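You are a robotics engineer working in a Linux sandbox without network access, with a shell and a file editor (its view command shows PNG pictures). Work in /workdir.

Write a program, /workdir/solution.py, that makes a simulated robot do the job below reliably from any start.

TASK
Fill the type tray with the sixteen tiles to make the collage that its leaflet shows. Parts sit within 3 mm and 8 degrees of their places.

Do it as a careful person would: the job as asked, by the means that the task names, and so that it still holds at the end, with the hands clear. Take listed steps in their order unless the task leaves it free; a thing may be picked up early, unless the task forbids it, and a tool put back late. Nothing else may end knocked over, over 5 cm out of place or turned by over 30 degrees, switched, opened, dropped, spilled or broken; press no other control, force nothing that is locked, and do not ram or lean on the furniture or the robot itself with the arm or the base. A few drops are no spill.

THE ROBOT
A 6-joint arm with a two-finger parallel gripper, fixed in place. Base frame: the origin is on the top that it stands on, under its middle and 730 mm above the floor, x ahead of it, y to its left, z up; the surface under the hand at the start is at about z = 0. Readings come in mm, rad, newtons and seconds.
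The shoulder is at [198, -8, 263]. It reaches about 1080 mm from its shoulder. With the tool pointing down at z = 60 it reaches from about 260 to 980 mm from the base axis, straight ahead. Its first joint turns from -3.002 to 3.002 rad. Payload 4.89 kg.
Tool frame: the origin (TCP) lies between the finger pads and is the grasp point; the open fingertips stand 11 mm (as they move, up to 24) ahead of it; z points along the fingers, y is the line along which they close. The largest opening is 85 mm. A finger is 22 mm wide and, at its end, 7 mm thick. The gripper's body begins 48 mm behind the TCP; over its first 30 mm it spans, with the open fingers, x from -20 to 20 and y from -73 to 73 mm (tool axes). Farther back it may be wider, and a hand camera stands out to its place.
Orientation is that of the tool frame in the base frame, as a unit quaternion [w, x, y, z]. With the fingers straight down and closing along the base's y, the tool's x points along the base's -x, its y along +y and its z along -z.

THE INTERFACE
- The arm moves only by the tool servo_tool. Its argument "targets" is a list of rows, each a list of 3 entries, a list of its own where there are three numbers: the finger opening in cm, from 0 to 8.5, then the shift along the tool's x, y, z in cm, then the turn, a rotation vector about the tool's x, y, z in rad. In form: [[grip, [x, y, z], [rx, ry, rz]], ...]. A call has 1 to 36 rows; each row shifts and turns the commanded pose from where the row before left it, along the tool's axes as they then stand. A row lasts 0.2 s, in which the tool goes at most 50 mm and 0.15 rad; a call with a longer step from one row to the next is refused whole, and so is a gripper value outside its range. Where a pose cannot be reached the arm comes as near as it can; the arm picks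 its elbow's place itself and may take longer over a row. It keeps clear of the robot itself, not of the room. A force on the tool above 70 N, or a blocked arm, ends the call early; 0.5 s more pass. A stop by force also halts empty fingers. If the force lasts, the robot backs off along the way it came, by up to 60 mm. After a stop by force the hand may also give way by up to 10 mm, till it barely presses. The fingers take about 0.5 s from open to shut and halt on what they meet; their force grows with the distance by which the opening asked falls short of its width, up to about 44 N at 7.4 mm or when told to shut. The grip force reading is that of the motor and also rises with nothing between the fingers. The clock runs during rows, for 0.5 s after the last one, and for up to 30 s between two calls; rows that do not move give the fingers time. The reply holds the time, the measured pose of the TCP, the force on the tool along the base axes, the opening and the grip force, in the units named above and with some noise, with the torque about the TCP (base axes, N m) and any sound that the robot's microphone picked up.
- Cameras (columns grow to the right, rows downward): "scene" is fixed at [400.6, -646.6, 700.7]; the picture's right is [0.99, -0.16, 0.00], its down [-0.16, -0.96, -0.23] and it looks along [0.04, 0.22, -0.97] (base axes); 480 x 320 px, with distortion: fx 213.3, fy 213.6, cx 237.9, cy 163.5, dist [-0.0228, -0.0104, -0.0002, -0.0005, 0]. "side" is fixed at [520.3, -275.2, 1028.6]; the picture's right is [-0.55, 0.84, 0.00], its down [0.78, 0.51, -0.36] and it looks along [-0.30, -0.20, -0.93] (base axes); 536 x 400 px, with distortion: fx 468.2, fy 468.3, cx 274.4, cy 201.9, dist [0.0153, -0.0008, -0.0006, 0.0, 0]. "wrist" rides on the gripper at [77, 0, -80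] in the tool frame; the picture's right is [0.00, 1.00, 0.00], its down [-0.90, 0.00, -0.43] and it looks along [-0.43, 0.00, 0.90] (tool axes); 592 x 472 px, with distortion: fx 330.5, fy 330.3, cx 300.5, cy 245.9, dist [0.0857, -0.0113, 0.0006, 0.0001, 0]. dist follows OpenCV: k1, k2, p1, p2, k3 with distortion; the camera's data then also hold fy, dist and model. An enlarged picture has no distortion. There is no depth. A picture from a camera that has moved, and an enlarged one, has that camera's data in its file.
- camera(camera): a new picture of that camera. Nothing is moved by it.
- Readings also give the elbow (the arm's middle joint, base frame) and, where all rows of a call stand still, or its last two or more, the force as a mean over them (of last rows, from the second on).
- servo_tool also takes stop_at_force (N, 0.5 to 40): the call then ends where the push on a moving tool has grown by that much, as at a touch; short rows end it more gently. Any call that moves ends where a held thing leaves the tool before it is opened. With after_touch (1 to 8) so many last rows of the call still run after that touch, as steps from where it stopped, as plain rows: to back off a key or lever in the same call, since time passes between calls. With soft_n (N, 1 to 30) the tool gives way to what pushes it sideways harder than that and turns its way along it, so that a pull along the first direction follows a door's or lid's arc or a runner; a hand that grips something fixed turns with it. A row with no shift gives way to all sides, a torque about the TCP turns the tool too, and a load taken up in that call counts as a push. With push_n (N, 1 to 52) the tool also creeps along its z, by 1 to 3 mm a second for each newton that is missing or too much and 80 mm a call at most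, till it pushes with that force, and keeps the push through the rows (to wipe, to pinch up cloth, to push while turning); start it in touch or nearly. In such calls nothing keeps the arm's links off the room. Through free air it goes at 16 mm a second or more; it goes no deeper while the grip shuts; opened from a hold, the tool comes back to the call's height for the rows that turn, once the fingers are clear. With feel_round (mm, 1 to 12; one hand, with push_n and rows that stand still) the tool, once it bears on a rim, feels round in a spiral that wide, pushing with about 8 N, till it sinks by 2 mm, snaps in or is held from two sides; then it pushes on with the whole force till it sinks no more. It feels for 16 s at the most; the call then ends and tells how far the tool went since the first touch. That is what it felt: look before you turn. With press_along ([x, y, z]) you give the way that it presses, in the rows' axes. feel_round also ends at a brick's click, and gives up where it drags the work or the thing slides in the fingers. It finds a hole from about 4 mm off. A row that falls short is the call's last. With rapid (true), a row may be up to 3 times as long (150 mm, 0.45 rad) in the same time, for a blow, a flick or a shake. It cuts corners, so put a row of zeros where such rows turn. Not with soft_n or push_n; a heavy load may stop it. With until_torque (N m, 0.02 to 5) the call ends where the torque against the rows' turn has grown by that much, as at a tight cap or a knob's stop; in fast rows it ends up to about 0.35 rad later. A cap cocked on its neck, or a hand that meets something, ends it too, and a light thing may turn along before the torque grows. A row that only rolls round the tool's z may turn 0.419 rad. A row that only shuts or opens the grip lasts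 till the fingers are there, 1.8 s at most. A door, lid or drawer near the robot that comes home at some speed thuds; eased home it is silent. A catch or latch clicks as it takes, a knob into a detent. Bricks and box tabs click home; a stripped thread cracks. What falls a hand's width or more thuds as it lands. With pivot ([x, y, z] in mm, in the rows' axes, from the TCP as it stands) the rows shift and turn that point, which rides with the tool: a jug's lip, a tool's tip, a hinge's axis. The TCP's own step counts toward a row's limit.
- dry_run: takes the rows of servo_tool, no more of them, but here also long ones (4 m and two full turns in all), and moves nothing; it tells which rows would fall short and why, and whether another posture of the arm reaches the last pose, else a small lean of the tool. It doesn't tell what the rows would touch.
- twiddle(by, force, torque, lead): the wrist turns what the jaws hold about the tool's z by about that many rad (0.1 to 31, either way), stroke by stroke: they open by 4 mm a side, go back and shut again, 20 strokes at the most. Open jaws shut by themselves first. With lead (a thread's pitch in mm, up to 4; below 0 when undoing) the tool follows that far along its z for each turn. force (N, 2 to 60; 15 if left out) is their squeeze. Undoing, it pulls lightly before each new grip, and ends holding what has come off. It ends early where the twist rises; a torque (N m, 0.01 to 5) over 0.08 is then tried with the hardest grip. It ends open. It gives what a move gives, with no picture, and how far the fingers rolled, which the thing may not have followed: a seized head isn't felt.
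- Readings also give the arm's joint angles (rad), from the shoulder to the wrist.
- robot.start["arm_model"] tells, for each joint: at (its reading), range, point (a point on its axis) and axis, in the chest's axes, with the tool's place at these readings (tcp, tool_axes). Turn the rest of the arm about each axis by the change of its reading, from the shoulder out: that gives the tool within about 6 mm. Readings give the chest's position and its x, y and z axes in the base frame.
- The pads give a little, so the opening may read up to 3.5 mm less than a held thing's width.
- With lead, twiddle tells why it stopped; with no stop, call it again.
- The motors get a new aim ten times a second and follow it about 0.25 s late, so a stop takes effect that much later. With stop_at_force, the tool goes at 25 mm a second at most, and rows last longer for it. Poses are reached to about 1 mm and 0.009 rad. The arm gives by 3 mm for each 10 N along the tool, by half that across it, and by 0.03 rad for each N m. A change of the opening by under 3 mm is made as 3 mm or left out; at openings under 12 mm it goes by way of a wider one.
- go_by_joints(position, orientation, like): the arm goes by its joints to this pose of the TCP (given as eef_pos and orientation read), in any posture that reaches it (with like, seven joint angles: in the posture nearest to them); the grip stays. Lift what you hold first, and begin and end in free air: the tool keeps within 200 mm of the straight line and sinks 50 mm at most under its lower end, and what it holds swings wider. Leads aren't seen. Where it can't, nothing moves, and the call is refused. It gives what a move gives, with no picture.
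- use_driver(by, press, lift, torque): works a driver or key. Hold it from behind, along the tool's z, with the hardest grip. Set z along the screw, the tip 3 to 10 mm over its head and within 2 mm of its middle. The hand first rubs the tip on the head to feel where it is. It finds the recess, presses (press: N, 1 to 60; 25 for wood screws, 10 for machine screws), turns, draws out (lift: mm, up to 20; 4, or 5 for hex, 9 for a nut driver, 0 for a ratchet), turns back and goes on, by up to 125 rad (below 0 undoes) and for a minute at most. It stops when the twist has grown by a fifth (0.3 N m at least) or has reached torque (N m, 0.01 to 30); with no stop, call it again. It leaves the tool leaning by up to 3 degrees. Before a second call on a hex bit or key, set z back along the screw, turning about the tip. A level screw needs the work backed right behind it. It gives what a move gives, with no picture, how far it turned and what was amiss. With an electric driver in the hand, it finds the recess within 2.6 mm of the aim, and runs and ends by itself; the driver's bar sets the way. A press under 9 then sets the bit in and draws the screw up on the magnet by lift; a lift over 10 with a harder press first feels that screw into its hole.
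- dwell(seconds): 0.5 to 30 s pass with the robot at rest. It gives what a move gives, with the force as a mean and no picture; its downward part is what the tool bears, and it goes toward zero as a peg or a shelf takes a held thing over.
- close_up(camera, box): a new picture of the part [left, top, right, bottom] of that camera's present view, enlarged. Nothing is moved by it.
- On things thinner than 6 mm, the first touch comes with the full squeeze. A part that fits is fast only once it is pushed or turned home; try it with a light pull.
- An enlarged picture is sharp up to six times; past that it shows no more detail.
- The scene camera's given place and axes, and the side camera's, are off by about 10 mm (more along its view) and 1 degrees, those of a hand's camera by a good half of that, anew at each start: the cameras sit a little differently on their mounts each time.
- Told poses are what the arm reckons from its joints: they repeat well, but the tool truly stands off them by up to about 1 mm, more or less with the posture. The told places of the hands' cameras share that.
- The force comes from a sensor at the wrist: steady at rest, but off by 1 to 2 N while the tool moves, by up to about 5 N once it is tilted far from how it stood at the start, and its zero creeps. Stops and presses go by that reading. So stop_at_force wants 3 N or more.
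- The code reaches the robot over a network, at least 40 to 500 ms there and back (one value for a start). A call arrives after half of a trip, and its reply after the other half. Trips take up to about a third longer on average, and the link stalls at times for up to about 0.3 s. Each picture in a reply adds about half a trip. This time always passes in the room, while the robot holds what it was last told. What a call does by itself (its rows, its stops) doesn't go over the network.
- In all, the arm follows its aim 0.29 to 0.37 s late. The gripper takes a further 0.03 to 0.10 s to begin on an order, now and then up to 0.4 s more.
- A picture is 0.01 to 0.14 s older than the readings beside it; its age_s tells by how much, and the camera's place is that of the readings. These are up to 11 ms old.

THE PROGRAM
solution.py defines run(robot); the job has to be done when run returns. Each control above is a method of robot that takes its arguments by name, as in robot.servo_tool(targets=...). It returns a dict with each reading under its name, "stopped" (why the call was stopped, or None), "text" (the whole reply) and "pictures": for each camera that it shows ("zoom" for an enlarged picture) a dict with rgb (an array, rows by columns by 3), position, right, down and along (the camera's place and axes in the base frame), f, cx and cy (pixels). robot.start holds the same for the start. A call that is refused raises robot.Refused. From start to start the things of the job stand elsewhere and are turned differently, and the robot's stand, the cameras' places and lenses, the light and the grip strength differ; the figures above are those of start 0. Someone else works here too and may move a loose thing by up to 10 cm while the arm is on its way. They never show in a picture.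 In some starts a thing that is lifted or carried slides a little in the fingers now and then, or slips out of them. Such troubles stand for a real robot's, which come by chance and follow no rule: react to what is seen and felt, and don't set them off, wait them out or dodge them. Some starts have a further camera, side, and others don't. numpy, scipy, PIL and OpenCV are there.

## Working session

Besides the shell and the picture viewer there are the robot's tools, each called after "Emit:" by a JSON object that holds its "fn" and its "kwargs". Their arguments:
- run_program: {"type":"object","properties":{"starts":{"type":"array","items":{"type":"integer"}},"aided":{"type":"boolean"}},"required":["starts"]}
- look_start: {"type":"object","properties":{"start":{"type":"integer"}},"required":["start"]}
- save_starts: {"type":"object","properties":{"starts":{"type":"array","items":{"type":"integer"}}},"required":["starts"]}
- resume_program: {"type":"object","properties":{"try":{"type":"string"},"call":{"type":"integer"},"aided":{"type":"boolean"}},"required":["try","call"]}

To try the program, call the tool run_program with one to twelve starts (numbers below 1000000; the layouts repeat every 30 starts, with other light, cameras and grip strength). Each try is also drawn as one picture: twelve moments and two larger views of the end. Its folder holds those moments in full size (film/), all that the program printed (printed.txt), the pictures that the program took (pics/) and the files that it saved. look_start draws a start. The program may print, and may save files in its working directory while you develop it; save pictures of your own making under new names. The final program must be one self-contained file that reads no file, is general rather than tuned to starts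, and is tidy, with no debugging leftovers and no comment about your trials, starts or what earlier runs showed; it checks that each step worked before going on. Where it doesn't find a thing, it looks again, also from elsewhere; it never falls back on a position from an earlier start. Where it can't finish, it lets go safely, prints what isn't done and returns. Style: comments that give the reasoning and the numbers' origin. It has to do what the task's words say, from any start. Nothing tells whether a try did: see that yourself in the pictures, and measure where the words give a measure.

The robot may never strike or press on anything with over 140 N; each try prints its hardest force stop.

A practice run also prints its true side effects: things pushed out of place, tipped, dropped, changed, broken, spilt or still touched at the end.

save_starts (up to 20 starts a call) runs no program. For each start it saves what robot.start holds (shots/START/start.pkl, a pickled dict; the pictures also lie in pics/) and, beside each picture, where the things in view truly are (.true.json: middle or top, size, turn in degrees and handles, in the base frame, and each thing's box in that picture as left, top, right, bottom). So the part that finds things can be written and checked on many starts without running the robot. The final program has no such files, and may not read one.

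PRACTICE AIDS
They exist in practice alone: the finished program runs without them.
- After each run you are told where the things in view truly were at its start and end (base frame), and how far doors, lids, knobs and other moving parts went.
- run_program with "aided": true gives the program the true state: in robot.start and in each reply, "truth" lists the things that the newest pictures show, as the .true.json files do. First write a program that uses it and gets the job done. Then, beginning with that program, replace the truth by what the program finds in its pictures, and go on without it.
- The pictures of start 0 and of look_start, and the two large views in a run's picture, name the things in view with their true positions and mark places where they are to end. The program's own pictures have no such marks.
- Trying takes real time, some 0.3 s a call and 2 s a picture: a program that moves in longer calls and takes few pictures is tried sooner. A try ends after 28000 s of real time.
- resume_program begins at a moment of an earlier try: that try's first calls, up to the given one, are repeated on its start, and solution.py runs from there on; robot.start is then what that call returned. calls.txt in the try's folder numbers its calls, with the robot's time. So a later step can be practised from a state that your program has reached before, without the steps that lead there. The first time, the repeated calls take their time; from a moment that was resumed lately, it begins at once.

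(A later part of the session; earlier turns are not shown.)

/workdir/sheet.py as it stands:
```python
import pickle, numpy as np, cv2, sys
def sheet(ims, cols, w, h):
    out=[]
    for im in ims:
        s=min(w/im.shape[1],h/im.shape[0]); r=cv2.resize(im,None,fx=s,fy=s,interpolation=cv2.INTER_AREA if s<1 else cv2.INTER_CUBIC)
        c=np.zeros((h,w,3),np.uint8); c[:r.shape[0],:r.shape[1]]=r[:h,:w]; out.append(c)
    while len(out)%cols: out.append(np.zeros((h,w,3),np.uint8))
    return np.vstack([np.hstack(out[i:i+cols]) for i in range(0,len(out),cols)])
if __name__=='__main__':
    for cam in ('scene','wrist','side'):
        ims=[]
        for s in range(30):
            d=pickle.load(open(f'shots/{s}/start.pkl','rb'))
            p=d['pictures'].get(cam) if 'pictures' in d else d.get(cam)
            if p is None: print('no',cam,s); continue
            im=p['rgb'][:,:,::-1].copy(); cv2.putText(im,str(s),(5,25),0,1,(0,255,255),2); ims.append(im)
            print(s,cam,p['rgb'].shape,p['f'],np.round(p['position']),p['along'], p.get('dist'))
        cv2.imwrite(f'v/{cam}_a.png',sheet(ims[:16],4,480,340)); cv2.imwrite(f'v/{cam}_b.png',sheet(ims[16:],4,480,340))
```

```bash
cd /workdir && ls . src runs && cat src/10_models.py
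```

```text
.:
cal0.py
cal0_0.5.pkl
cal0_0.pkl
chk.py
col0.py
devlib.py
fing0.py
geo0.py
overview.py
pics
poses0.pkl
runs
sheet.py
shots
solution.py
src
start0
t_seek.py
v
vis0.py

runs:
002_start1
004_start0
005_start0
006_start0
007_start0
008_start0

src:
10_models.py
20_vision.py
"""Fill the type tray with its sixteen tiles, as the leaflet shows them.

The tiles lie flush in pockets with half a millimetre of play a side, so each is
held by its ornament and lined up by sight:

1. The fixed cameras tell roughly where the work board is. The hand camera is then
   calibrated on the tray, and surveys the board, the leaflet and the tiles.
2. Tile by tile, in the leaflet's order, the hand looks closely, grips, measures
   tile and pocket from one spot above the tray, lowers the tile by feel, lets go
   and looks whether it sits.
3. A tile that lies on its side, or cannot be reached in a way that also suits its
   pocket, is first stood upright on a free spot. One that is gone is sought anew.

Lengths are in mm and angles in rad. A pose is a 4 x 4 matrix.
"""
import itertools

import cv2
import numpy as np
from numpy.linalg import inv, norm
from scipy.optimize import least_squares
from scipy.spatial import ConvexHull
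from scipy.spatial.transform import Rotation

# ---------------------------------------------------------------------- geometry

X, Y, Z = np.eye(3)
DEG = np.pi / 180


def turn(vector):
    """The rotation matrix of a rotation vector."""
    return cv2.Rodrigues(np.asarray(vector, float))[0]


def turn_vector(matrix):
    """The rotation vector of a rotation matrix or of a pose."""
    return Rotation.from_matrix(matrix[:3, :3]).as_rotvec()


def pose_of(place=(0, 0, 0), axes=np.eye(3)):
    pose = np.eye(4)
    pose[:3, :3], pose[:3, 3] = axes, place
    return pose


def spun(vector):
    """The pose that only turns, by a rotation vector."""
    return pose_of(axes=turn(vector))


def nudge(six):
    """The pose of a shift and a rotation vector, given as six numbers."""
    return pose_of(six[:3], turn(six[3:]))


def shifted(pose, by):
    """A pose moved along the base axes."""
    return pose_of(by) @ pose


def apply(pose, points):
    return points @ pose[:3, :3].T + pose[:3, 3]


def unit(vectors):
    return vectors / (norm(vectors, axis=-1, keepdims=True) + 1e-12)


def gap(a, b):
    """The distance and the angle between two poses."""
    return norm(a[:3, 3] - b[:3, 3]), norm(turn_vector(inv(a) @ b))


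def tilt(pose):
    """How far a pose's z stands off the vertical."""
    return np.arccos(np.clip(pose[2, 2], -1, 1))


def grid(*ranges):
    return np.stack(np.meshgrid(*ranges, indexing="ij"), -1).reshape(-1, len(ranges)).astype(float)


def box(width, depth, low, high):
    """The corners of a box that is centred on the z axis."""
    return grid((-width / 2, width / 2), (-depth / 2, depth / 2), (low, high))


def polar(radius, angle):
    return radius * np.cos(angle), radius * np.sin(angle)


def prism(outline, low, high):
    return np.array([(x, y, z) for x, y in outline for z in (low, high)])


def lathe(*profile):
    """Points on a body of revolution about z, from pairs of radius and height."""
    return np.array([(*polar(r, a * DEG), z) for r, z in profile for a in range(0, 360, 12)])


# ------------------------------------------------------------ the things of the job

# Colours as log(red / green), log(blue / green) and log brightness, each less that
# of the white work board. Measured like this they don't depend on light or camera.
COLOURS = {
    "board": (0.0, 0.0, -0.1), "table": (-0.16, -0.105, -0.55), "tray": (0.22, -0.19, -0.9),
    "teal": (-0.67, -0.03, -0.7), "cream": (0.04, -0.115, -0.2), "red": (0.86, -0.06, -1.0),
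    "blue": (-0.29, 0.37, -0.85), "black": (-0.02, -0.01, -1.5), "pink": (0.27, 0.0, -0.3),
    "yellow": (0.21, -0.72, -0.45), "green": (-0.16, -0.28, -0.55), "brass": (0.23, -0.77, -0.9),
    "wood": (0.2, -0.35, -0.5), "ivory": (0.03, -0.075, -0.15), "steel": (-0.02, -0.02, -0.4),
    "copper": (0.54, -0.5, -0.8), "azure": (-0.43, 0.48, -0.75),
}
BACKGROUND = ("board", "table", "tray")

# The leaflet's steps 2 to 4: the rows from the back of the tray to its handle, each
# with its depth and its tiles from left to right with their pockets' widths.
COLLAGE = (
    (44, (("teal cog", 44), ("cream cork", 30), ("red domino", 58), ("blue thimble", 30),
          ("black star", 44))),
    (32, (("pink knob", 32), ("yellow bobbin", 50), ("black finial", 32), ("green reel", 32),
          ("cream die", 24), ("teal nut", 32))),
    (40, (("blue domino", 56), ("red thimble", 28), ("cream cog", 40), ("yellow knob", 28),
          ("pink bobbin", 54))),
)
ORNAMENT_COLOURS = {
    "teal cog": "brass", "cream cog": "copper", "blue thimble": "steel", "red thimble": "brass",
    "pink knob": "ivory", "yellow knob": "azure",
}

# Sizes of the things themselves, measured in enlarged pictures and by touch. The
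# tray's frame lies in the middle of its rim, with x to the right and y away from the
# handle; a tile's frame lies in the middle of its underside, turned as in the leaflet.
TRAY_SIZE = (250, 152)
TRAY_HEIGHT, TRAY_FRAME, DIVIDER, POCKET_DEPTH = 25, 14, 4, 10
TILE_THICKNESS, TILE_PLAY, EDGE_RADIUS = 12, 1.0, 0.4
BOARD_SIZE, BOARD_TOP = (738, 327), 12
RIM = BOARD_TOP + TRAY_HEIGHT
LEAFLET_SIZE, LEAFLET_LEAN, LEAFLET_STAND = (420, 297), 17.5 * DEG, 195


def ornament(name):
    """An ornament's convex parts as (points, colour), the directions in which the
    jaws can close on it (degrees from the tile's x) and the fingertips' height."""
    kind, own, top = name.split()[1], ORNAMENT_COLOURS.get(name), TILE_THICKNESS
    any_way, square = range(0, 180, 15), (0, 90)
    if kind == "cog":  # held by the hub, above the teeth
        return [(lathe((13, top), (13, 16)), own),
                (lathe((7, 16), (7, 27.3), (6.3, 28)), own)], any_way, 18.5
    if kind == "cork":
        return [(lathe((7.9, top), (9.5, 32.5)), "wood")], any_way, 16
    if kind == "domino":
        return [(box(39.6, 19.6, top, 26), "ivory")], (90,), 15
    if kind == "thimble":
        return [(lathe((9.5, top), (9.5, 14.5)), own),
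                (lathe((9, 14.5), (7.7, 30), (6, 33)), own)], any_way, 16.5
    if kind == "star":  # one pad on a point, the other on the two points opposite
        arms = [((0, 0), polar(6.6, a - 36 * DEG), polar(12.4, a), polar(6.6, a + 36 * DEG))
                for a in np.arange(90, 450, 72) * DEG]
        return [(prism(arm, top, 27), "brass") for arm in arms], range(18, 180, 36), 15
    if kind == "knob":
        return [(lathe((7.5, top), (5, 19)), own),
                (lathe((5, 19), (11.5, 20.5), (11.5, 27.7), (9, 32)), own)], any_way, 16
    if kind == "bobbin":  # lies along x
        spool = (((8.75, -17), (8.75, -13.5), "wood"), ((8.3, -13.5), (8.3, 13.5), "azure"),
                 ((8.75, 13.5), (8.75, 17), "wood"))
        return [(lathe(a, b)[:, [2, 0, 1]] + 21.6 * Z, c) for a, b, c in spool], (90,), 15
    if kind == "finial":
        return [(lathe((8.8, top), (8.8, 21.5), (5, 24.5)), "brass"),
                (lathe((5, 24.5), (8, 29.5), (6, 34.4), (0.5, 39)), "brass")], any_way, 15
    if kind == "reel":
        return [(lathe((10, top), (10, 15)), "wood"), (lathe((9.3, 15), (9.3, 31.5)), "red"),
                (lathe((10, 31.5), (10, 34.5)), "wood")], any_way, 16
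    if kind == "die":
        return [(box(16.6, 16.6, top, 29.3), "red")], square, 15
    hexagon = [polar(11.55, a * DEG) for a in range(30, 390, 60)]
    return [(prism(hexagon, top, 27), "copper")], (0, 60, 120), 15


class Tile:
    """A tile's shape, its seat in the tray and what is known of its whereabouts."""

    def __init__(self, name, pocket):
        x, y, width, depth = pocket
        self.name, self.pocket = name, pocket
        self.size = np.array([width - TILE_PLAY, depth - TILE_PLAY, TILE_THICKNESS])
        self.seat = pose_of((x, y, -POCKET_DEPTH))
        parts, self.jaw_angles, self.tip_height = ornament(name)
        self.parts = [(box(*self.size[:2], 0, TILE_THICKNESS), name.split()[0])] + parts
        self.points = np.vstack([points for points, _ in self.parts])
        self.height = self.points[:, 2].max()
        self.middle = Z * self.height * 0.4
        self.radius = norm(self.points - self.middle, axis=1).max()
        # In how many ways the base fits its pocket, and how many of them look like
        # the leaflet: the star must point away from the handle, the nut's corners too.
        self.fits = 4 if width == depth else 2
        self.symmetry = {"star": 1, "nut": 2}.get(name.split()[1], self.fits)
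        self.pose = None
        self.seated = False

    def alike(self):
        """The turns about its own z that leave the tile looking the same."""
        return [spun(Z * 2 * np.pi * k / self.symmetry) for k in range(self.symmetry)]

    def centre(self, pose=None):
        return apply(self.pose if pose is None else pose, self.middle)


def make_tiles():
    """The tiles in the order of the leaflet's parts lists: row by row, right to left."""
    tiles, back = [], TRAY_SIZE[1] / 2 - TRAY_FRAME
    for depth, row in COLLAGE:
        right = TRAY_SIZE[0] / 2 - TRAY_FRAME
        for name, width in reversed(row):
            tiles.append(Tile(name, (right - width / 2, back - depth / 2, width, depth)))
            right -= width + DIVIDER
        back -= depth + DIVIDER
    return tiles


# ---------------------------------------------------------------------- the hand

# The hand camera as it is told in the tool's frame; its true place is calibrated.
TOLD_MOUNT = pose_of((77, 0, -80), np.array([Y, -unit(np.array([0.903, 0, 0.43])),
                                             unit(np.array([-0.43, 0, 0.903]))]).T)
WIDE_OPEN = 85


def tip_reach(opening):
    """How far the fingertips stand ahead of the TCP: 11 mm open, 24 mm shut."""
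    return 24.2 - 13.4 * (opening / WIDE_OPEN) ** 2.35


def finger_boxes(opening):
    """The fingers as boxes (lowest and highest corner) in the tool's frame: the thin
    end, the thicker shank and the knuckle, as the hand camera shows them."""
    tip, inner = tip_reach(opening), opening / 2
    one = (((-11, inner, tip - 10), (11, inner + 7, tip)),
           ((-11, inner, tip - 42), (11, inner + 12.5, tip - 10)),
           ((-19, inner, -48), (19, min(inner + 38, 73), tip - 42)))
    other = [((x0, -y1, z0), (x1, -y0, z1)) for (x0, y0, z0), (x1, y1, z1) in one]
    return np.array([*one, *other])


def skin(low, high, spacing):
    """Points all over the faces of a box."""
    points = grid(*(np.linspace(a, b, int((b - a) / spacing) + 2) for a, b in zip(low, high)))
    return points[(np.isclose(points, low) | np.isclose(points, high)).any(axis=1)]


# The gripper's body, the wrist behind it, and the camera with its bracket. The
# camera's box is 10 mm larger than the camera, as its place varies by that much.
HAND_BODY = np.vstack([skin((-20, -62, -78), (20, 62, -48), 18),
                       lathe(*((42, z) for z in range(-190, -77, 28)))[::2],
                       skin((40, -30, -125), (108, 30, -60), 18)])


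def hand_points(opening):
    """Points on the whole hand, in the tool's frame."""
    fingers = [skin(low, high, 4 if high[2] > -12 else 12) for low, high in finger_boxes(opening)]
    return np.vstack([*fingers, HAND_BODY])
```

```bash
cd /workdir && cat src/20_vision.py && cat t_seek.py
```

```text
# ---------------------------------------------------------------------- pictures


def log_colour(rgb):
    logs = np.log(rgb.astype(np.float32) + 4)
    red, green, blue = logs[..., 0], logs[..., 1], logs[..., 2]
    return np.stack([red - green, blue - green, (red + green + blue) / 3], -1)


def sample(image, pixels):
    """An image's values at these pixels (an array of rows of pairs); 0 outside it."""
    pixels = np.clip(pixels, -99, 9999).astype(np.float32)
    return cv2.remap(image, pixels[..., 0], pixels[..., 1], cv2.INTER_LINEAR)


def paint(image, pixels, value):
    """Fill the convex hull of these pixels, which are kept to a sixteenth."""
    corners = np.round(np.clip(pixels, -4000, 4000) * 16).astype(np.int32)
    cv2.fillConvexPoly(image, cv2.convexHull(corners), value, shift=4)


class View:
    """A picture together with its camera's pose and lens."""

    def __init__(self, picture, pose=None, white=None):
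        self.rgb = picture["rgb"]
        self.shape = self.rgb.shape[:2]
        axes = np.array([picture["right"], picture["down"], picture["along"]]).T
        self.pose = pose_of(picture["position"], axes) if pose is None else pose
        self.focus = np.array([picture["f"], picture.get("fy", picture["f"])])
        self.centre = np.array([picture["cx"], picture["cy"]]) - 0.5  # told from the pixels' edge
        self.lens = np.array(picture.get("dist", np.zeros(5)), float)
        self.white = white
        self.open = np.ones(self.shape, np.uint8)  # where nothing known is in the way
        # The square root evens out the grain between dark and bright things.
        self.tones = cv2.GaussianBlur(np.sqrt(self.rgb.astype(np.float32) + 8), (0, 0), 0.7)
        self.colours = log_colour(cv2.resize(cv2.blur(self.rgb, (2, 2), anchor=(0, 0)), None,
                                             fx=0.5, fy=0.5, interpolation=cv2.INTER_NEAREST))
        self.known = {}

    @property
    def eye(self):
        return self.pose[:3, 3]

    def project(self, points):
        """The pixels of points in the base frame; far outside if they are not ahead."""
        local = (points - self.eye) @ self.pose[:3, :3]
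        depth = np.maximum(local[..., 2], 1)
        x, y = np.clip(local[..., 0] / depth, -2, 2), np.clip(local[..., 1] / depth, -2, 2)
        k1, k2, p1, p2, _ = self.lens
        r2 = np.minimum(x * x + y * y, 2.5)
        radial = 1 + r2 * (k1 + r2 * k2)
        bent = np.stack([x * radial + 2 * p1 * x * y + p2 * (r2 + 2 * x * x),
                         y * radial + 2 * p2 * x * y + p1 * (r2 + 2 * y * y)], -1)
        return bent * self.focus + self.centre

    def on_level(self, pixel, height):
        """The point at this height that a pixel of an enlarged picture shows."""
        ray = self.pose[:3, :3] @ np.append((pixel - self.centre) / self.focus, 1)
        return self.eye + ray * (height - self.eye[2]) / ray[2]

    def scale(self, point):
        """Pixels to the millimetre at a point."""
        return self.focus[0] / max((point - self.eye) @ self.pose[:3, 2], 1)

    def sees(self, points):
        return sample(self.open, self.project(points)[None])[0] > 0

    def cover(self, points, margin=0.0):
        """Mark a convex thing as being in the way, with a margin round it."""
        mask = np.zeros(self.shape, np.uint8)
        paint(mask, self.project(points), 1)
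        size = 2 * int(margin * self.scale(points.mean(axis=0))) + 1
        self.open[cv2.dilate(mask, np.ones((size, size), np.uint8)) > 0] = 0

    def likeness(self, colour):
        """How well each pixel matches a colour, from 0 to 1, at half the resolution.

        Shade changes the brightness a lot and the hue hardly; sheen pales a colour
        to half its strength. Dark pixels are noisier.
        """
        if colour not in self.known:
            hue, level = np.array(COLOURS[colour][:2], np.float32), COLOURS[colour][2]
            seen = self.colours - self.white.astype(np.float32)
            strength = float(norm(hue))
            palest = 0.45 if strength > 0.25 else 0.8
            share = np.clip(seen[..., :2] @ hue / (strength ** 2 + 1e-6), palest, 1.2)
            spread = 0.02 + 0.08 * strength + 1.0 * np.exp(-self.colours[..., 2])
            off = ((seen[..., :2] - share[..., None] * hue) ** 2).sum(-1) / spread ** 2
            bright = seen[..., 2] - level
            off += (np.maximum(bright - 0.35, 0) / 0.2) ** 2 * (colour in ("black", "tray"))
            off += (np.minimum(bright + 0.7, 0) / 0.25) ** 2 * (colour != "black")
            self.known[colour] = np.exp(-off / 2).astype(np.float16)
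        return self.known[colour].astype(np.float32)

    def evidence(self, colour):
        """1 where only this colour matches, 0 where the background does too, else -1."""
        rivals = np.max([self.likeness(c) for c in BACKGROUND if c != colour], axis=0)
        votes = self.likeness(colour) * (2 - rivals) - 1
        return votes * self.open[::2, ::2][:votes.shape[0], :votes.shape[1]]

    def votes(self, colour, pixels):
        return sample(self.evidence(colour), (pixels - 0.5) / 2)


# ------------------------------------------------------- fitting shapes to pictures


class Edges:
    """Points on a thing's edges, in its own frame.

    Each has the edge's direction, a direction that points out of the thing, the
    colour just inside (None along a crease) and a weight.
    """

    def __init__(self):
        self.rows = []

    def add_line(self, start, end, outward, colour, weight=1.0, spacing=2.0, margin=0.0):
        length = norm(end - start)
        along = (end - start) / (length + 1e-9)
        count = max(1, round((length - 2 * margin) / spacing))
        for k in range(count):
            point = start + along * (margin + (length - 2 * margin) * (k + 0.5) / count)
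            self.rows.append((point, along, outward, colour, weight * min(1, length / spacing)))

    def add_rectangle(self, x, y, width, depth, colour, outward=1, spacing=4.0):
        for out, along, reach, length in ((X, Y, width, depth), (-X, Y, width, depth),
                                          (Y, X, depth, width), (-Y, X, depth, width)):
            middle = np.array([x, y, 0]) + out * reach / 2
            self.add_line(middle - along * length / 2, middle + along * length / 2,
                          out * outward, colour, spacing=spacing, margin=2)

    def keep(self, test):
        """Keep the points for which test(points, outward directions) holds."""
        if self.rows:
            points, _, outward, _, _ = self.arrays()
            self.rows = list(itertools.compress(self.rows, test(points, outward)))
        return self

    def arrays(self):
        return [np.array(column) for column in zip(*self.rows)]


def find_edges(view, pose, edges, reach, by_colour):
    """Seek each edge point within `reach` across its edge, in one picture.

    by_colour finds where the inner colour ends, which is sure but rough; else the
    steepest change is taken, to a fraction of a pixel. Returns the points, the normals
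    of the planes through the eye and the edges found, the weights, and which were found.
    """
    points, along, outward, colours, weights = edges.arrays()
    points, along, outward = apply(pose, points), along @ pose[:3, :3].T, outward @ pose[:3, :3].T
    across = unit(np.cross(along, points - view.eye))
    across *= np.sign((across * outward).sum(1, keepdims=True) + 1e-9)
    pixel = 1 / view.scale(points.mean(axis=0))
    reach = max(reach, 2 * pixel)
    step = max(pixel / 2, reach / 14)
    offsets = np.arange(-int(reach / step) - 3, int(reach / step) + 4) * step
    lines = points[:, None] + across[:, None] * offsets[:, None]
    pixels = view.project(lines)
    seen = (sample(view.open, pixels[:, [0, len(offsets) // 2, -1]]) > 0).all(axis=1)
    if by_colour:
        strength = np.zeros(pixels.shape[:2], np.float32)
        for colour in set(colours) - {None}:
            votes = view.votes(colour, pixels[colours == colour])
            votes -= votes.mean(axis=1, keepdims=True)
            strength[colours == colour] = (votes.cumsum(axis=1) - votes / 2) / len(offsets)
        strength, least = strength[:, 1:-1], 0.06
    else:
        side = (view.project(points + along * max(pixel * 1.5, 0.3)) - view.project(points))[:, None]
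        tones = sum(sample(view.tones, pixels + side * k) for k in (-1, -0.5, 0, 0.5, 1)) / 5
        strength, least = norm(tones[:, 2:] - tones[:, :-2], axis=2), 0.12
    offsets = offsets[1:-1]
    best = (strength * np.exp(-0.5 * (offsets / reach) ** 2))[:, 1:-1].argmax(axis=1) + 1
    before, peak, after = (strength[np.arange(len(best)), best + k] for k in (-1, 0, 1))
    found = seen & (peak > least) & (peak >= before) & (peak >= after)
    offset = offsets[best] + step * np.clip(
        (before - after) / (2 * (before - 2 * peak + after) - 1e-9), -1, 1)
    normals = unit(np.cross(along, points + across * offset[:, None] - view.eye))
    return points, normals, weights * seen, found


def align(view, pose, outline, stages, stiffness=None):
    """Move a pose until the thing's edges lie on those in the picture.

    outline(view, pose) gives the Edges; stages lists (reach, by_colour); stiffness
    ties the six degrees of freedom, along the thing's axes, to the first pose.
    Returns the pose and the share of the visible edges that were found in place.
    """
    first, support = pose, 0.0
    stiffness = np.array([0.01] * 3 + [3] * 3 if stiffness is None else stiffness, float)
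    for reach, by_colour in stages:
        edges = outline(view, pose)
        if len(edges.rows) < 12:
            return pose, 0.0
        points, normals, weights, found = find_edges(view, pose, edges, reach, by_colour)
        own = apply(inv(pose), points)
        pixel = 1 / view.scale(points.mean(axis=0))
        for tolerance in np.maximum(reach * np.array([0.6, 0.4, 0.25, 0.15]), 0.6 * pixel):
            misses = ((apply(pose, own) - view.eye) * normals).sum(axis=1)
            local = normals @ pose[:3, :3]
            slopes = np.hstack([local, np.cross(own, local)])
            trust = weights * found / (1 + (misses / tolerance) ** 2) ** 2
            drift = np.append((inv(first) @ pose)[:3, 3], turn_vector(inv(first) @ pose))
            pose = pose @ nudge(-np.linalg.solve(
                slopes.T * trust @ slopes + np.diag(stiffness),
                slopes.T @ (trust * misses) + stiffness * drift))
        misses = ((apply(pose, own) - view.eye) * normals).sum(axis=1)
        in_place = found & (np.abs(misses) < max(0.35, 0.8 * pixel))
        support = (weights * in_place).sum() / max(weights.sum(), 15)
    return pose, support


# ------------------------------------------------------------------ seeing a tile


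def back_to_front(tile, eye):
    """The tile's parts in painting order for an eye given in the tile's frame. They
    are stacked along z, or lie side by side at one height."""
    middles = [(points.min(axis=0) + points.max(axis=0)) / 2 for points, _ in tile.parts]
    return sorted(range(len(middles)), reverse=True,
                  key=lambda k: (round(abs(middles[k][2] - eye[2])), norm(middles[k] - eye)))


def draw_tile(tile, view, pose, zoom):
    """A small picture of the tile, `zoom` times the view's scale, that holds each
    part's number (-1 off the tile); and the view's pixel at its top left corner."""
    pixels = view.project(apply(pose, tile.points))
    corner = pixels.min(axis=0) - 4 / zoom
    width, height = ((pixels.max(axis=0) - corner) * zoom + 5).astype(int)
    labels = np.full((height, width), -1, np.int16)
    parts = np.split((pixels - corner) * zoom, np.cumsum([len(p) for p, _ in tile.parts]))
    for k in back_to_front(tile, apply(inv(pose), view.eye)):
        paint(labels, parts[k], k)
    return labels, corner


def tile_edges(tile, view, pose):
    """The outlines of a tile's parts and the creases of its base that the view sees."""
    eye = apply(inv(pose), view.eye)
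    zoom = 4 / view.scale(tile.centre(pose))
    labels, corner = draw_tile(tile, view, pose, zoom)
    order = back_to_front(tile, eye)
    rank = np.append(np.argsort(order), -1)
    names = np.array([colour for _, colour in tile.parts] + [""])

    def label_at(points):
        spots = np.round((view.project(apply(pose, points)) - corner) * zoom).astype(int)
        return labels[tuple(np.clip(spots[:, ::-1], 0, np.array(labels.shape) - 1).T)]

    found = Edges()
    for k, (points, colour) in enumerate(tile.parts):
        edges = Edges()
        if k == 0:
            add_base_edges(edges, tile, eye)
        else:
            hull = cv2.convexHull(view.project(apply(pose, points)).astype(np.float32),
                                  returnPoints=False)[:, 0]
            for a, b in zip(points[hull], points[np.roll(hull, -1)]):
                out = unit(np.cross(b - a, eye - a))
                edges.add_line(a, b, out * np.sign(out @ (a - points.mean(axis=0))), colour, 0.3)

        def visible(spots, outward):
            beyond = label_at(spots + outward * 0.8)
            return (label_at(spots - outward * 0.6) == k) & (
                (beyond == k) | (rank[beyond] < rank[k]) & (names[beyond] != colour))

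        found.rows += edges.keep(visible).rows
    return found


def add_base_edges(edges, tile, eye):
    """The twelve edges of the base are rounded: an outline lies where the line of
    sight touches the rounding, a crease half way round it."""
    middle, half = Z * TILE_THICKNESS / 2, tile.size / 2 - EDGE_RADIUS
    for axis, sign_a, sign_b in itertools.product(range(3), (-1, 1), (-1, 1)):
        along, a, b = np.roll(np.eye(3), -axis, axis=0) * [[1], [sign_a], [sign_b]]
        spot = middle + (a + b) * half
        sight = unit(eye - spot)
        facing = sorted([sight @ a, sight @ b])
        if facing[1] < 0 or 0 < facing[0] < 0.12:  # hidden, or too near an outline to tell
            continue
        out = unit(a + b) if facing[0] > 0 else unit(np.cross(along, sight))
        out = out * np.sign(out @ (a + b))
        spot = spot + out * EDGE_RADIUS
        edges.add_line(spot - along * half, spot + along * half, out,
                       None if facing[0] > 0 else tile.parts[0][1], margin=0.7)


def colour_match(tile, view, pose):
    """How well the colours agree, from 0 to 1, on the base and on the ornament."""
    zoom = 2 / view.scale(tile.centre(pose))
    labels, corner = draw_tile(tile, view, pose, zoom)
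    rows, columns = np.indices(labels.shape)
    pixels = np.dstack([columns, rows]) / zoom + corner
    seen = sample(view.open, pixels) > 0
    match = np.zeros(labels.shape)
    for k, (_, colour) in enumerate(tile.parts):
        match += (labels == k) * sample(view.likeness(colour), (pixels - 0.5) / 2)
    # A part that is hardly seen counts as half a match.
    return [(match[part & seen].sum() + 20) / ((part & seen).sum() + 40)
            for part in (labels == 0, labels > 0)]


class Sighting:
    """A tile's pose as fitted to a picture, and how much it can be believed."""

    def __init__(self, tile, view, pose, stages, stiffness=None):
        self.pose, self.support = align(view, pose, lambda *at: tile_edges(tile, *at),
                                        stages, stiffness)
        self.shown = view.sees(apply(self.pose, tile.points)).mean()
        self.match = colour_match(tile, view, self.pose)
        self.quality = self.support * np.sqrt(self.match[0] * min(1.0, self.match[1] + 0.25))


ROUGH = ((6, True), (4, True), (2.5, True), (1.5, False), (1, False))
FINE = ((1.5, False), (0.8, False), (0.5, False))


def attitudes(tile):
    """The ways a tile can lie, 15 degrees apart: upright, aslant on an edge or
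    another thing, on a side or tipped onto its ornament, and upside down."""
    spins = [turn(Z * a * DEG) for a in range(0, 360 // tile.fits, 15)]
    leans = [turn(np.append(polar(24 * DEG, a * DEG), 0)) for a in range(0, 360, 60)]
    upright = [lean @ spin for lean in [np.eye(3), *leans] for spin in spins]
    fallen = [turn(Z * heading * DEG) @ turn(X * angle * DEG) @ turn(Z * side * DEG)
              for heading in range(0, 360, 15) for angle in (65, 95, 118)
              for side in range(0, 360 // tile.fits, 90)]
    return upright + fallen + [spin @ turn(X * np.pi) for spin in spins]


def match_tile(tile, view, centre, spread, options):
    """Slide the tile's picture, in each of these attitudes, over the view's colour
    evidence within `spread` of a centre. Returns the poses found, best first."""
    zoom = 0.7 / view.scale(centre)  # 0.7 pixels to the mm resolve the narrowest rims
    half = int((1.25 * tile.radius + spread) * 0.7) + 6
    origin = view.project(centre) - half / zoom
    rows, columns = np.indices((2 * half, 2 * half))
    pixels = np.dstack([columns, rows]) / zoom + origin
    names = np.array([colour for _, colour in tile.parts] + [""])
    blur = max(0.3, 0.2 / zoom)
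    votes = {colour: sample(cv2.GaussianBlur(view.evidence(colour), (0, 0), blur), (pixels - 0.5) / 2)
             for colour in names[:-1]}
    found = []
    for axes in options:
        pose = pose_of(centre - axes @ tile.middle, axes)
        labels, corner = draw_tile(tile, view, pose, zoom)
        if max(labels.shape) >= 2 * half:
            continue
        scores = sum(cv2.matchTemplate(image, (names[labels] == colour).astype(np.float32),
                                       cv2.TM_CCORR) for colour, image in votes.items())
        _, score, _, spot = cv2.minMaxLoc(scores)
        pixel = view.project(centre) + origin + np.array(spot) / zoom - corner
        found.append((score, shifted(pose, view.on_level(pixel, centre[2]) - centre)))
    return [pose for _, pose in sorted(found, key=lambda pair: -pair[0])]


def seek_tile(tile, view, centre, spread, options=None, tries=5):
    """The best Sighting of a tile near a centre, in any of these attitudes."""
    unlike = []
    for pose in match_tile(tile, view, centre, spread, options or attitudes(tile)):
        if all(gap(pose @ spin, other)[1] > 28 * DEG for other in unlike for spin in tile.alike()):
            unlike.append(pose)
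            if len(unlike) == tries:
                break
    best = max((Sighting(tile, view, pose, ROUGH) for pose in unlike), key=lambda s: s.quality)
    # The base alone doesn't tell which way a star or a nut points.
    ways = [best.pose @ spun(Z * 2 * np.pi * k / tile.fits) for k in range(tile.fits // tile.symmetry)]
    return max((Sighting(tile, view, pose, FINE) for pose in ways), key=lambda s: s.quality)


def likely_spots(tile, view, count=2):
    """Where a view shows the most of a tile's base colour next to its ornament's."""
    size = view.scale(view.on_level(np.array(view.shape[::-1]) / 2, 30)) / 2

    def amount(colours, window):
        votes = np.max([view.evidence(colour) for colour in colours], axis=0)
        votes = cv2.erode(np.clip(votes + 0.3, 0, 1) * (votes != 0), np.ones((2, 2), np.uint8))
        return cv2.GaussianBlur(votes, (0, 0), window * size)

    base = amount([tile.parts[0][1]], 12)
    score = np.minimum(base, 0.3) * (amount({c for _, c in tile.parts[1:]}, 9) + 0.08) + base * 0.01
    spots = []
    for _ in range(count):
        _, _, _, spot = cv2.minMaxLoc(score)
        if base[spot[::-1]] > 0.05:
            spots.append((score[spot[::-1]], view.on_level(np.array(spot) * 2.0, 26)))
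        cv2.circle(score, spot, int(32 * size), 0, -1)
    return spots


import pickle,time,sys
exec(open('src/10_models.py').read()+open('src/20_vision.py').read())
from sheet import sheet
np.set_printoptions(precision=2,suppress=True,linewidth=170)
L=pickle.load(open('runs/007_start0/log.pkl','rb')); res=pickle.load(open('poses0.pkl','rb'))
T={t.name:t for t in make_tiles()}; mount=TOLD_MOUNT@nudge(np.array([-8.28,-1.355,8.2,-.007,-.004,-.004]))
for l in L:
    if 'tile' not in l['tag']: continue
    t=T[l['tag'][:-5]]; q=l['read']['orientation']; tool=pose_of(l['read']['eef_pos'],Rotation.from_quat([*q[1:],q[0]]).as_matrix())
    v=View(l['pic'],tool@mount,np.array([0,-.04,5.19])); W=res[l['tag']]; t0=time.time()
    s=seek_tile(t,v,t.centre(W)+[6,-5,0],20); g=min((gap(W@a,s.pose) for a in t.alike()),key=lambda x:x[1])
    print(t.name.ljust(14),f'{time.time()-t0:.1f}s q={s.quality:.2f} sup={s.support:.2f}',np.array(s.match),s.pose[:3,3],f'd={g[0]:.1f} a={g[1]/DEG:.1f} tilt={tilt(s.pose)/DEG:.1f}')
```

```bash
cd /workdir && cat devlib.py && cat cal0.py && cat sheet.py
```

```text
import numpy as np, cv2, os, sys, pickle, json
from scipy.spatial.transform import Rotation as Rot
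rad=np.radians
def R_of(q): return Rot.from_quat([q[1],q[2],q[3],q[0]]).as_matrix()
def rot(v): return cv2.Rodrigues(np.asarray(v,float))[0]
def rvec(R): return Rot.from_matrix(R).as_rotvec()
def down(yaw, lean=0.):
    R0=np.array([[-1,0,0],[0,1,0],[0,0,-1.]])
    return rot([0,0,yaw])@rot([0,-lean,0])@R0
class Kin:
    def __init__(s,start):
        m=start['arm_model']; k=[0,1,3,4,5,6]; s.k=k
        c=np.array(start['chest position']); s.q0=np.array(m['at'])[k]; s.lim=np.array(m['range'])[k]
        s.pt=np.array(m['point'])[k]+c; s.ax=np.array(m['axis'])[k]; s.ax/=np.linalg.norm(s.ax,axis=1)[:,None]
        s.tcp=np.array(m['tcp'])+c; s.R=Rot.from_matrix(np.array(m['tool_axes']).T).as_matrix()
    def fk(s,q):
        R=np.eye(3); t=np.zeros(3); P=[];A=[]
        for a,p,d in zip(s.ax,s.pt,q-s.q0):
            P.append(R@p+t);A.append(R@a); r=rot(a*d); t=t+R@(p-r@p); R=R@r
        return R@s.tcp+t,R@s.R,np.array(P),np.array(A)
    def ik(s,p,R):
        q=np.array([np.arctan2(p[1],p[0]-60)-.3,.5,1.7,2.2,1.57,0]); 
        q[5]=rvec(s.fk(q)[1].T@R)[2]*np.sign(s.fk(q)[3][5]@s.fk(q)[1][:,2])
        for i in range(60):
            p1,R1,P,A=s.fk(q); e=np.r_[(p-p1)/300,rvec(R@R1.T)]
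            if np.abs(e).max()<1e-4:
                q[5]=(q[5]+np.pi)%(2*np.pi)-np.pi
                return q if np.all(q>s.lim[:,0]+.03) and np.all(q<s.lim[:,1]-.03) and q[2]>.15 else None
            J=np.vstack([np.cross(A,p1-P).T/300,A.T]); d=np.linalg.solve(J.T@J+1e-4*np.eye(6),J.T@e); q=q+d/max(1,np.abs(d).max()/.4)
        return None
class A:
    def __init__(s,robot):
        s.r=robot; s.k=Kin(robot.start); s.g=8.5; s.v=False; s.log=[]; s.take(robot.start)
    def take(s,r):
        s.last=r; s.p=np.array(r['eef_pos']); s.R=R_of(r['orientation']); s.q=np.array(r['joint angles'])[s.k.k]
    def rows(s,poses):
        rows=[];p,R=s.p,s.R
        for p1,R1 in poses:
            rows.append([s.g,(R.T@(p1-p)/10).tolist(),rvec(R.T@R1).tolist()]); p,R=p1,R1
        return rows
    def move(s,p,R,step=42,check=True,**kw):
        p=np.array(p,float); q=s.k.ik(p,R)
        if q is None: print('no ik',np.round(p)); return False
        n=int(max(1,np.ceil(np.linalg.norm(p-s.p)/step),np.ceil(np.linalg.norm(rvec(s.R.T@R))/0.13),np.ceil(abs(q[5]-s.q[5]-q[0]+s.q[0])/.12)))
        poses=[]; e0=rvec(s.R@s.k.fk(s.q)[1].T)
        for t in np.arange(1,n+1)/n:
            poses.append((s.p+t*(p-s.p),rot(e0*(1-t))@s.k.fk(s.q+t*(q-s.q))[1]))
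        rows=s.rows(poses)
        if check and n<=36:
            d=s.r.dry_run(targets=rows)
            if 'short' in d['text'].lower() and 'no row' not in d['text'].lower(): print('dry',np.round(p),d['text']); return False
        for i in range(0,n,36): s.take(s.r.servo_tool(targets=rows[i:i+36],**kw))
        s.goal=p,R
        if s.v or s.last['stopped']: s.show()
        return True
    def rest(s,t=.5): s.take(s.r.dwell(seconds=t))
    def show(s,tag=''):
        p,R=s.goal
        print(tag,'cmd',np.round(p,2),'err',np.round(s.p-p,2),np.round(rvec(s.R@R.T),4),s.last['stopped'],s.last['time'],s.last['wrist_force'],s.last['opening'],s.last['gripper_force'])
    def snap(s,tag,P=None,r=45):
        if P is None: pic=s.r.camera(camera='wrist')['pictures']['wrist']
        else:
            M=np.array([[0,1,0],[-.9028,0,-.4301],[-.4301,0,.9028]])
            c=M@(s.R.T@(np.array(P)-s.p)-[77,0,-80]); u=300.5+330.5*c[0]/c[2]; v=245.9+330.5*c[1]/c[2]; h=330.5*r/c[2]
            pic=s.r.close_up(camera='wrist',box=[int(max(0,u-h*1.25)),int(max(0,v-h)),int(min(592,u+h*1.25)),int(min(472,v+h))])['pictures']['zoom']
        s.log.append(dict(tag=tag,pic=pic,read={k:v for k,v in s.last.items() if k not in('pictures','text')}))
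    def view(s,tag,P,yaw,lean,dist,r=None,d=(-.43,0,.9)):
        R=down(rad(yaw),rad(lean)); cam=np.array(P)-R@np.array(d)*dist
        if s.move(cam-R@[77,0,-80],R): s.rest(); s.snap(tag,None if r is None else P,r); return True
    def save(s): pickle.dump(s.log,open('log.pkl','wb'))
import pickle,sys
from vis0 import *
np.set_printoptions(precision=3,suppress=True,linewidth=170)
L=pickle.load(open('runs/007_start0/log.pkl','rb'))
P,N,I=tray_pts(); D=np.cross(N,[0,0,1])
Tt=T_of(rot([0,0,-np.pi/2]),[320.5,-450,37])
def fit(v,M,reaches):
    for reach in reaches:
        C=app(M,P); q,n,ok,o=measure(v,C,D@M[:3,:3].T,N@M[:3,:3].T,reach)
        ok&=(I<16)|((C*(N@M[:3,:3].T)).sum(1)>0)
        f=lambda x:((v.pc(app(M@tw(x),P[ok]))-q[ok])*n[ok]).sum(1)
        r=least_squares(f,np.zeros(6),loss='cauchy',f_scale=max(.3,reach/6),x_scale=[1,1,1,.01,.01,.01]); M=M@tw(r.x)
    return M,r.fun,ok
for off in (0,.5):
  V=[View(l['pic'],off) for l in L[:17]]; Ms=[]
  for v in V[:11]:
    M0=inv(v.T)@Tt
    best=max((fit(v,M0@tw(np.array([dx,dy,0,0,0,0.])),[7,5,3,2]) for dx in(-5,0,5) for dy in(-5,0,5)),key=lambda r:(np.abs(r[1])<.4).sum()); Ms.append(best[0])
    if off==0: print(best[2].sum(),np.median(np.abs(best[1])).round(3),(v.T@best[0])[:3,3])
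  for name,tolds in (('cam',[v.told for v in V]),('tcp',[T_of(R_of(l['read']['orientation']),l['read']['eef_pos'])@T_of(np.array([[0,1,0],[-.9028,0,-.4301],[-.4301,0,.9028]]).T,[77,0,-80]) for l in L])):
    def f(x):
        out=[]
        for T,M in zip(tolds,Ms):
            E=inv(Tt@tw(x[6:]))@T@tw(x[:6])@M; out+=[E[:3,3],rvec(E[:3,:3])*100]
        return np.concatenate(out)
    r=least_squares(f,np.zeros(12)); print(off,name,r.x, np.std(r.fun.reshape(-1,6),0))
    if name=='cam': X=r.x
  print(f(X).reshape(-1,6)[:0])
  for v in V[11:]:
    v.T=v.told@tw(X[:6]); M0=inv(v.T)@Tt@tw(X[6:]); C=app(M0,P); q,n,ok,o=measure(v,C,D@M0[:3,:3].T,N@M0[:3,:3].T,7); ok&=(I<16)
    print([ (np.median(o[ok&(N@d>.5)])/v.f[0]*np.median(C[ok,2])).round(2) for d in ([1,0,0],[-1,0,0],[0,1,0],[0,-1,0])])
  pickle.dump((X,Tt@tw(X[6:])),open(f'cal0_{off}.pkl','wb'))
import pickle, numpy as np, cv2, sys
def sheet(ims, cols, w, h):
    out=[]
    for im in ims:
        s=min(w/im.shape[1],h/im.shape[0]); r=cv2.resize(im,None,fx=s,fy=s,interpolation=cv2.INTER_AREA if s<1 else cv2.INTER_CUBIC)
        c=np.zeros((h,w,3),np.uint8); c[:r.shape[0],:r.shape[1]]=r[:h,:w]; out.append(c)
    while len(out)%cols: out.append(np.zeros((h,w,3),np.uint8))
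    return np.vstack([np.hstack(out[i:i+cols]) for i in range(0,len(out),cols)])
if __name__=='__main__':
    for cam in ('scene','wrist','side'):
        ims=[]
        for s in range(30):
            d=pickle.load(open(f'shots/{s}/start.pkl','rb'))
            p=d['pictures'].get(cam) if 'pictures' in d else d.get(cam)
            if p is None: print('no',cam,s); continue
            im=p['rgb'][:,:,::-1].copy(); cv2.putText(im,str(s),(5,25),0,1,(0,255,255),2); ims.append(im)
            print(s,cam,p['rgb'].shape,p['f'],np.round(p['position']),p['along'], p.get('dist'))
        cv2.imwrite(f'v/{cam}_a.png',sheet(ims[:16],4,480,340)); cv2.imwrite(f'v/{cam}_b.png',sheet(ims[16:],4,480,340))
```

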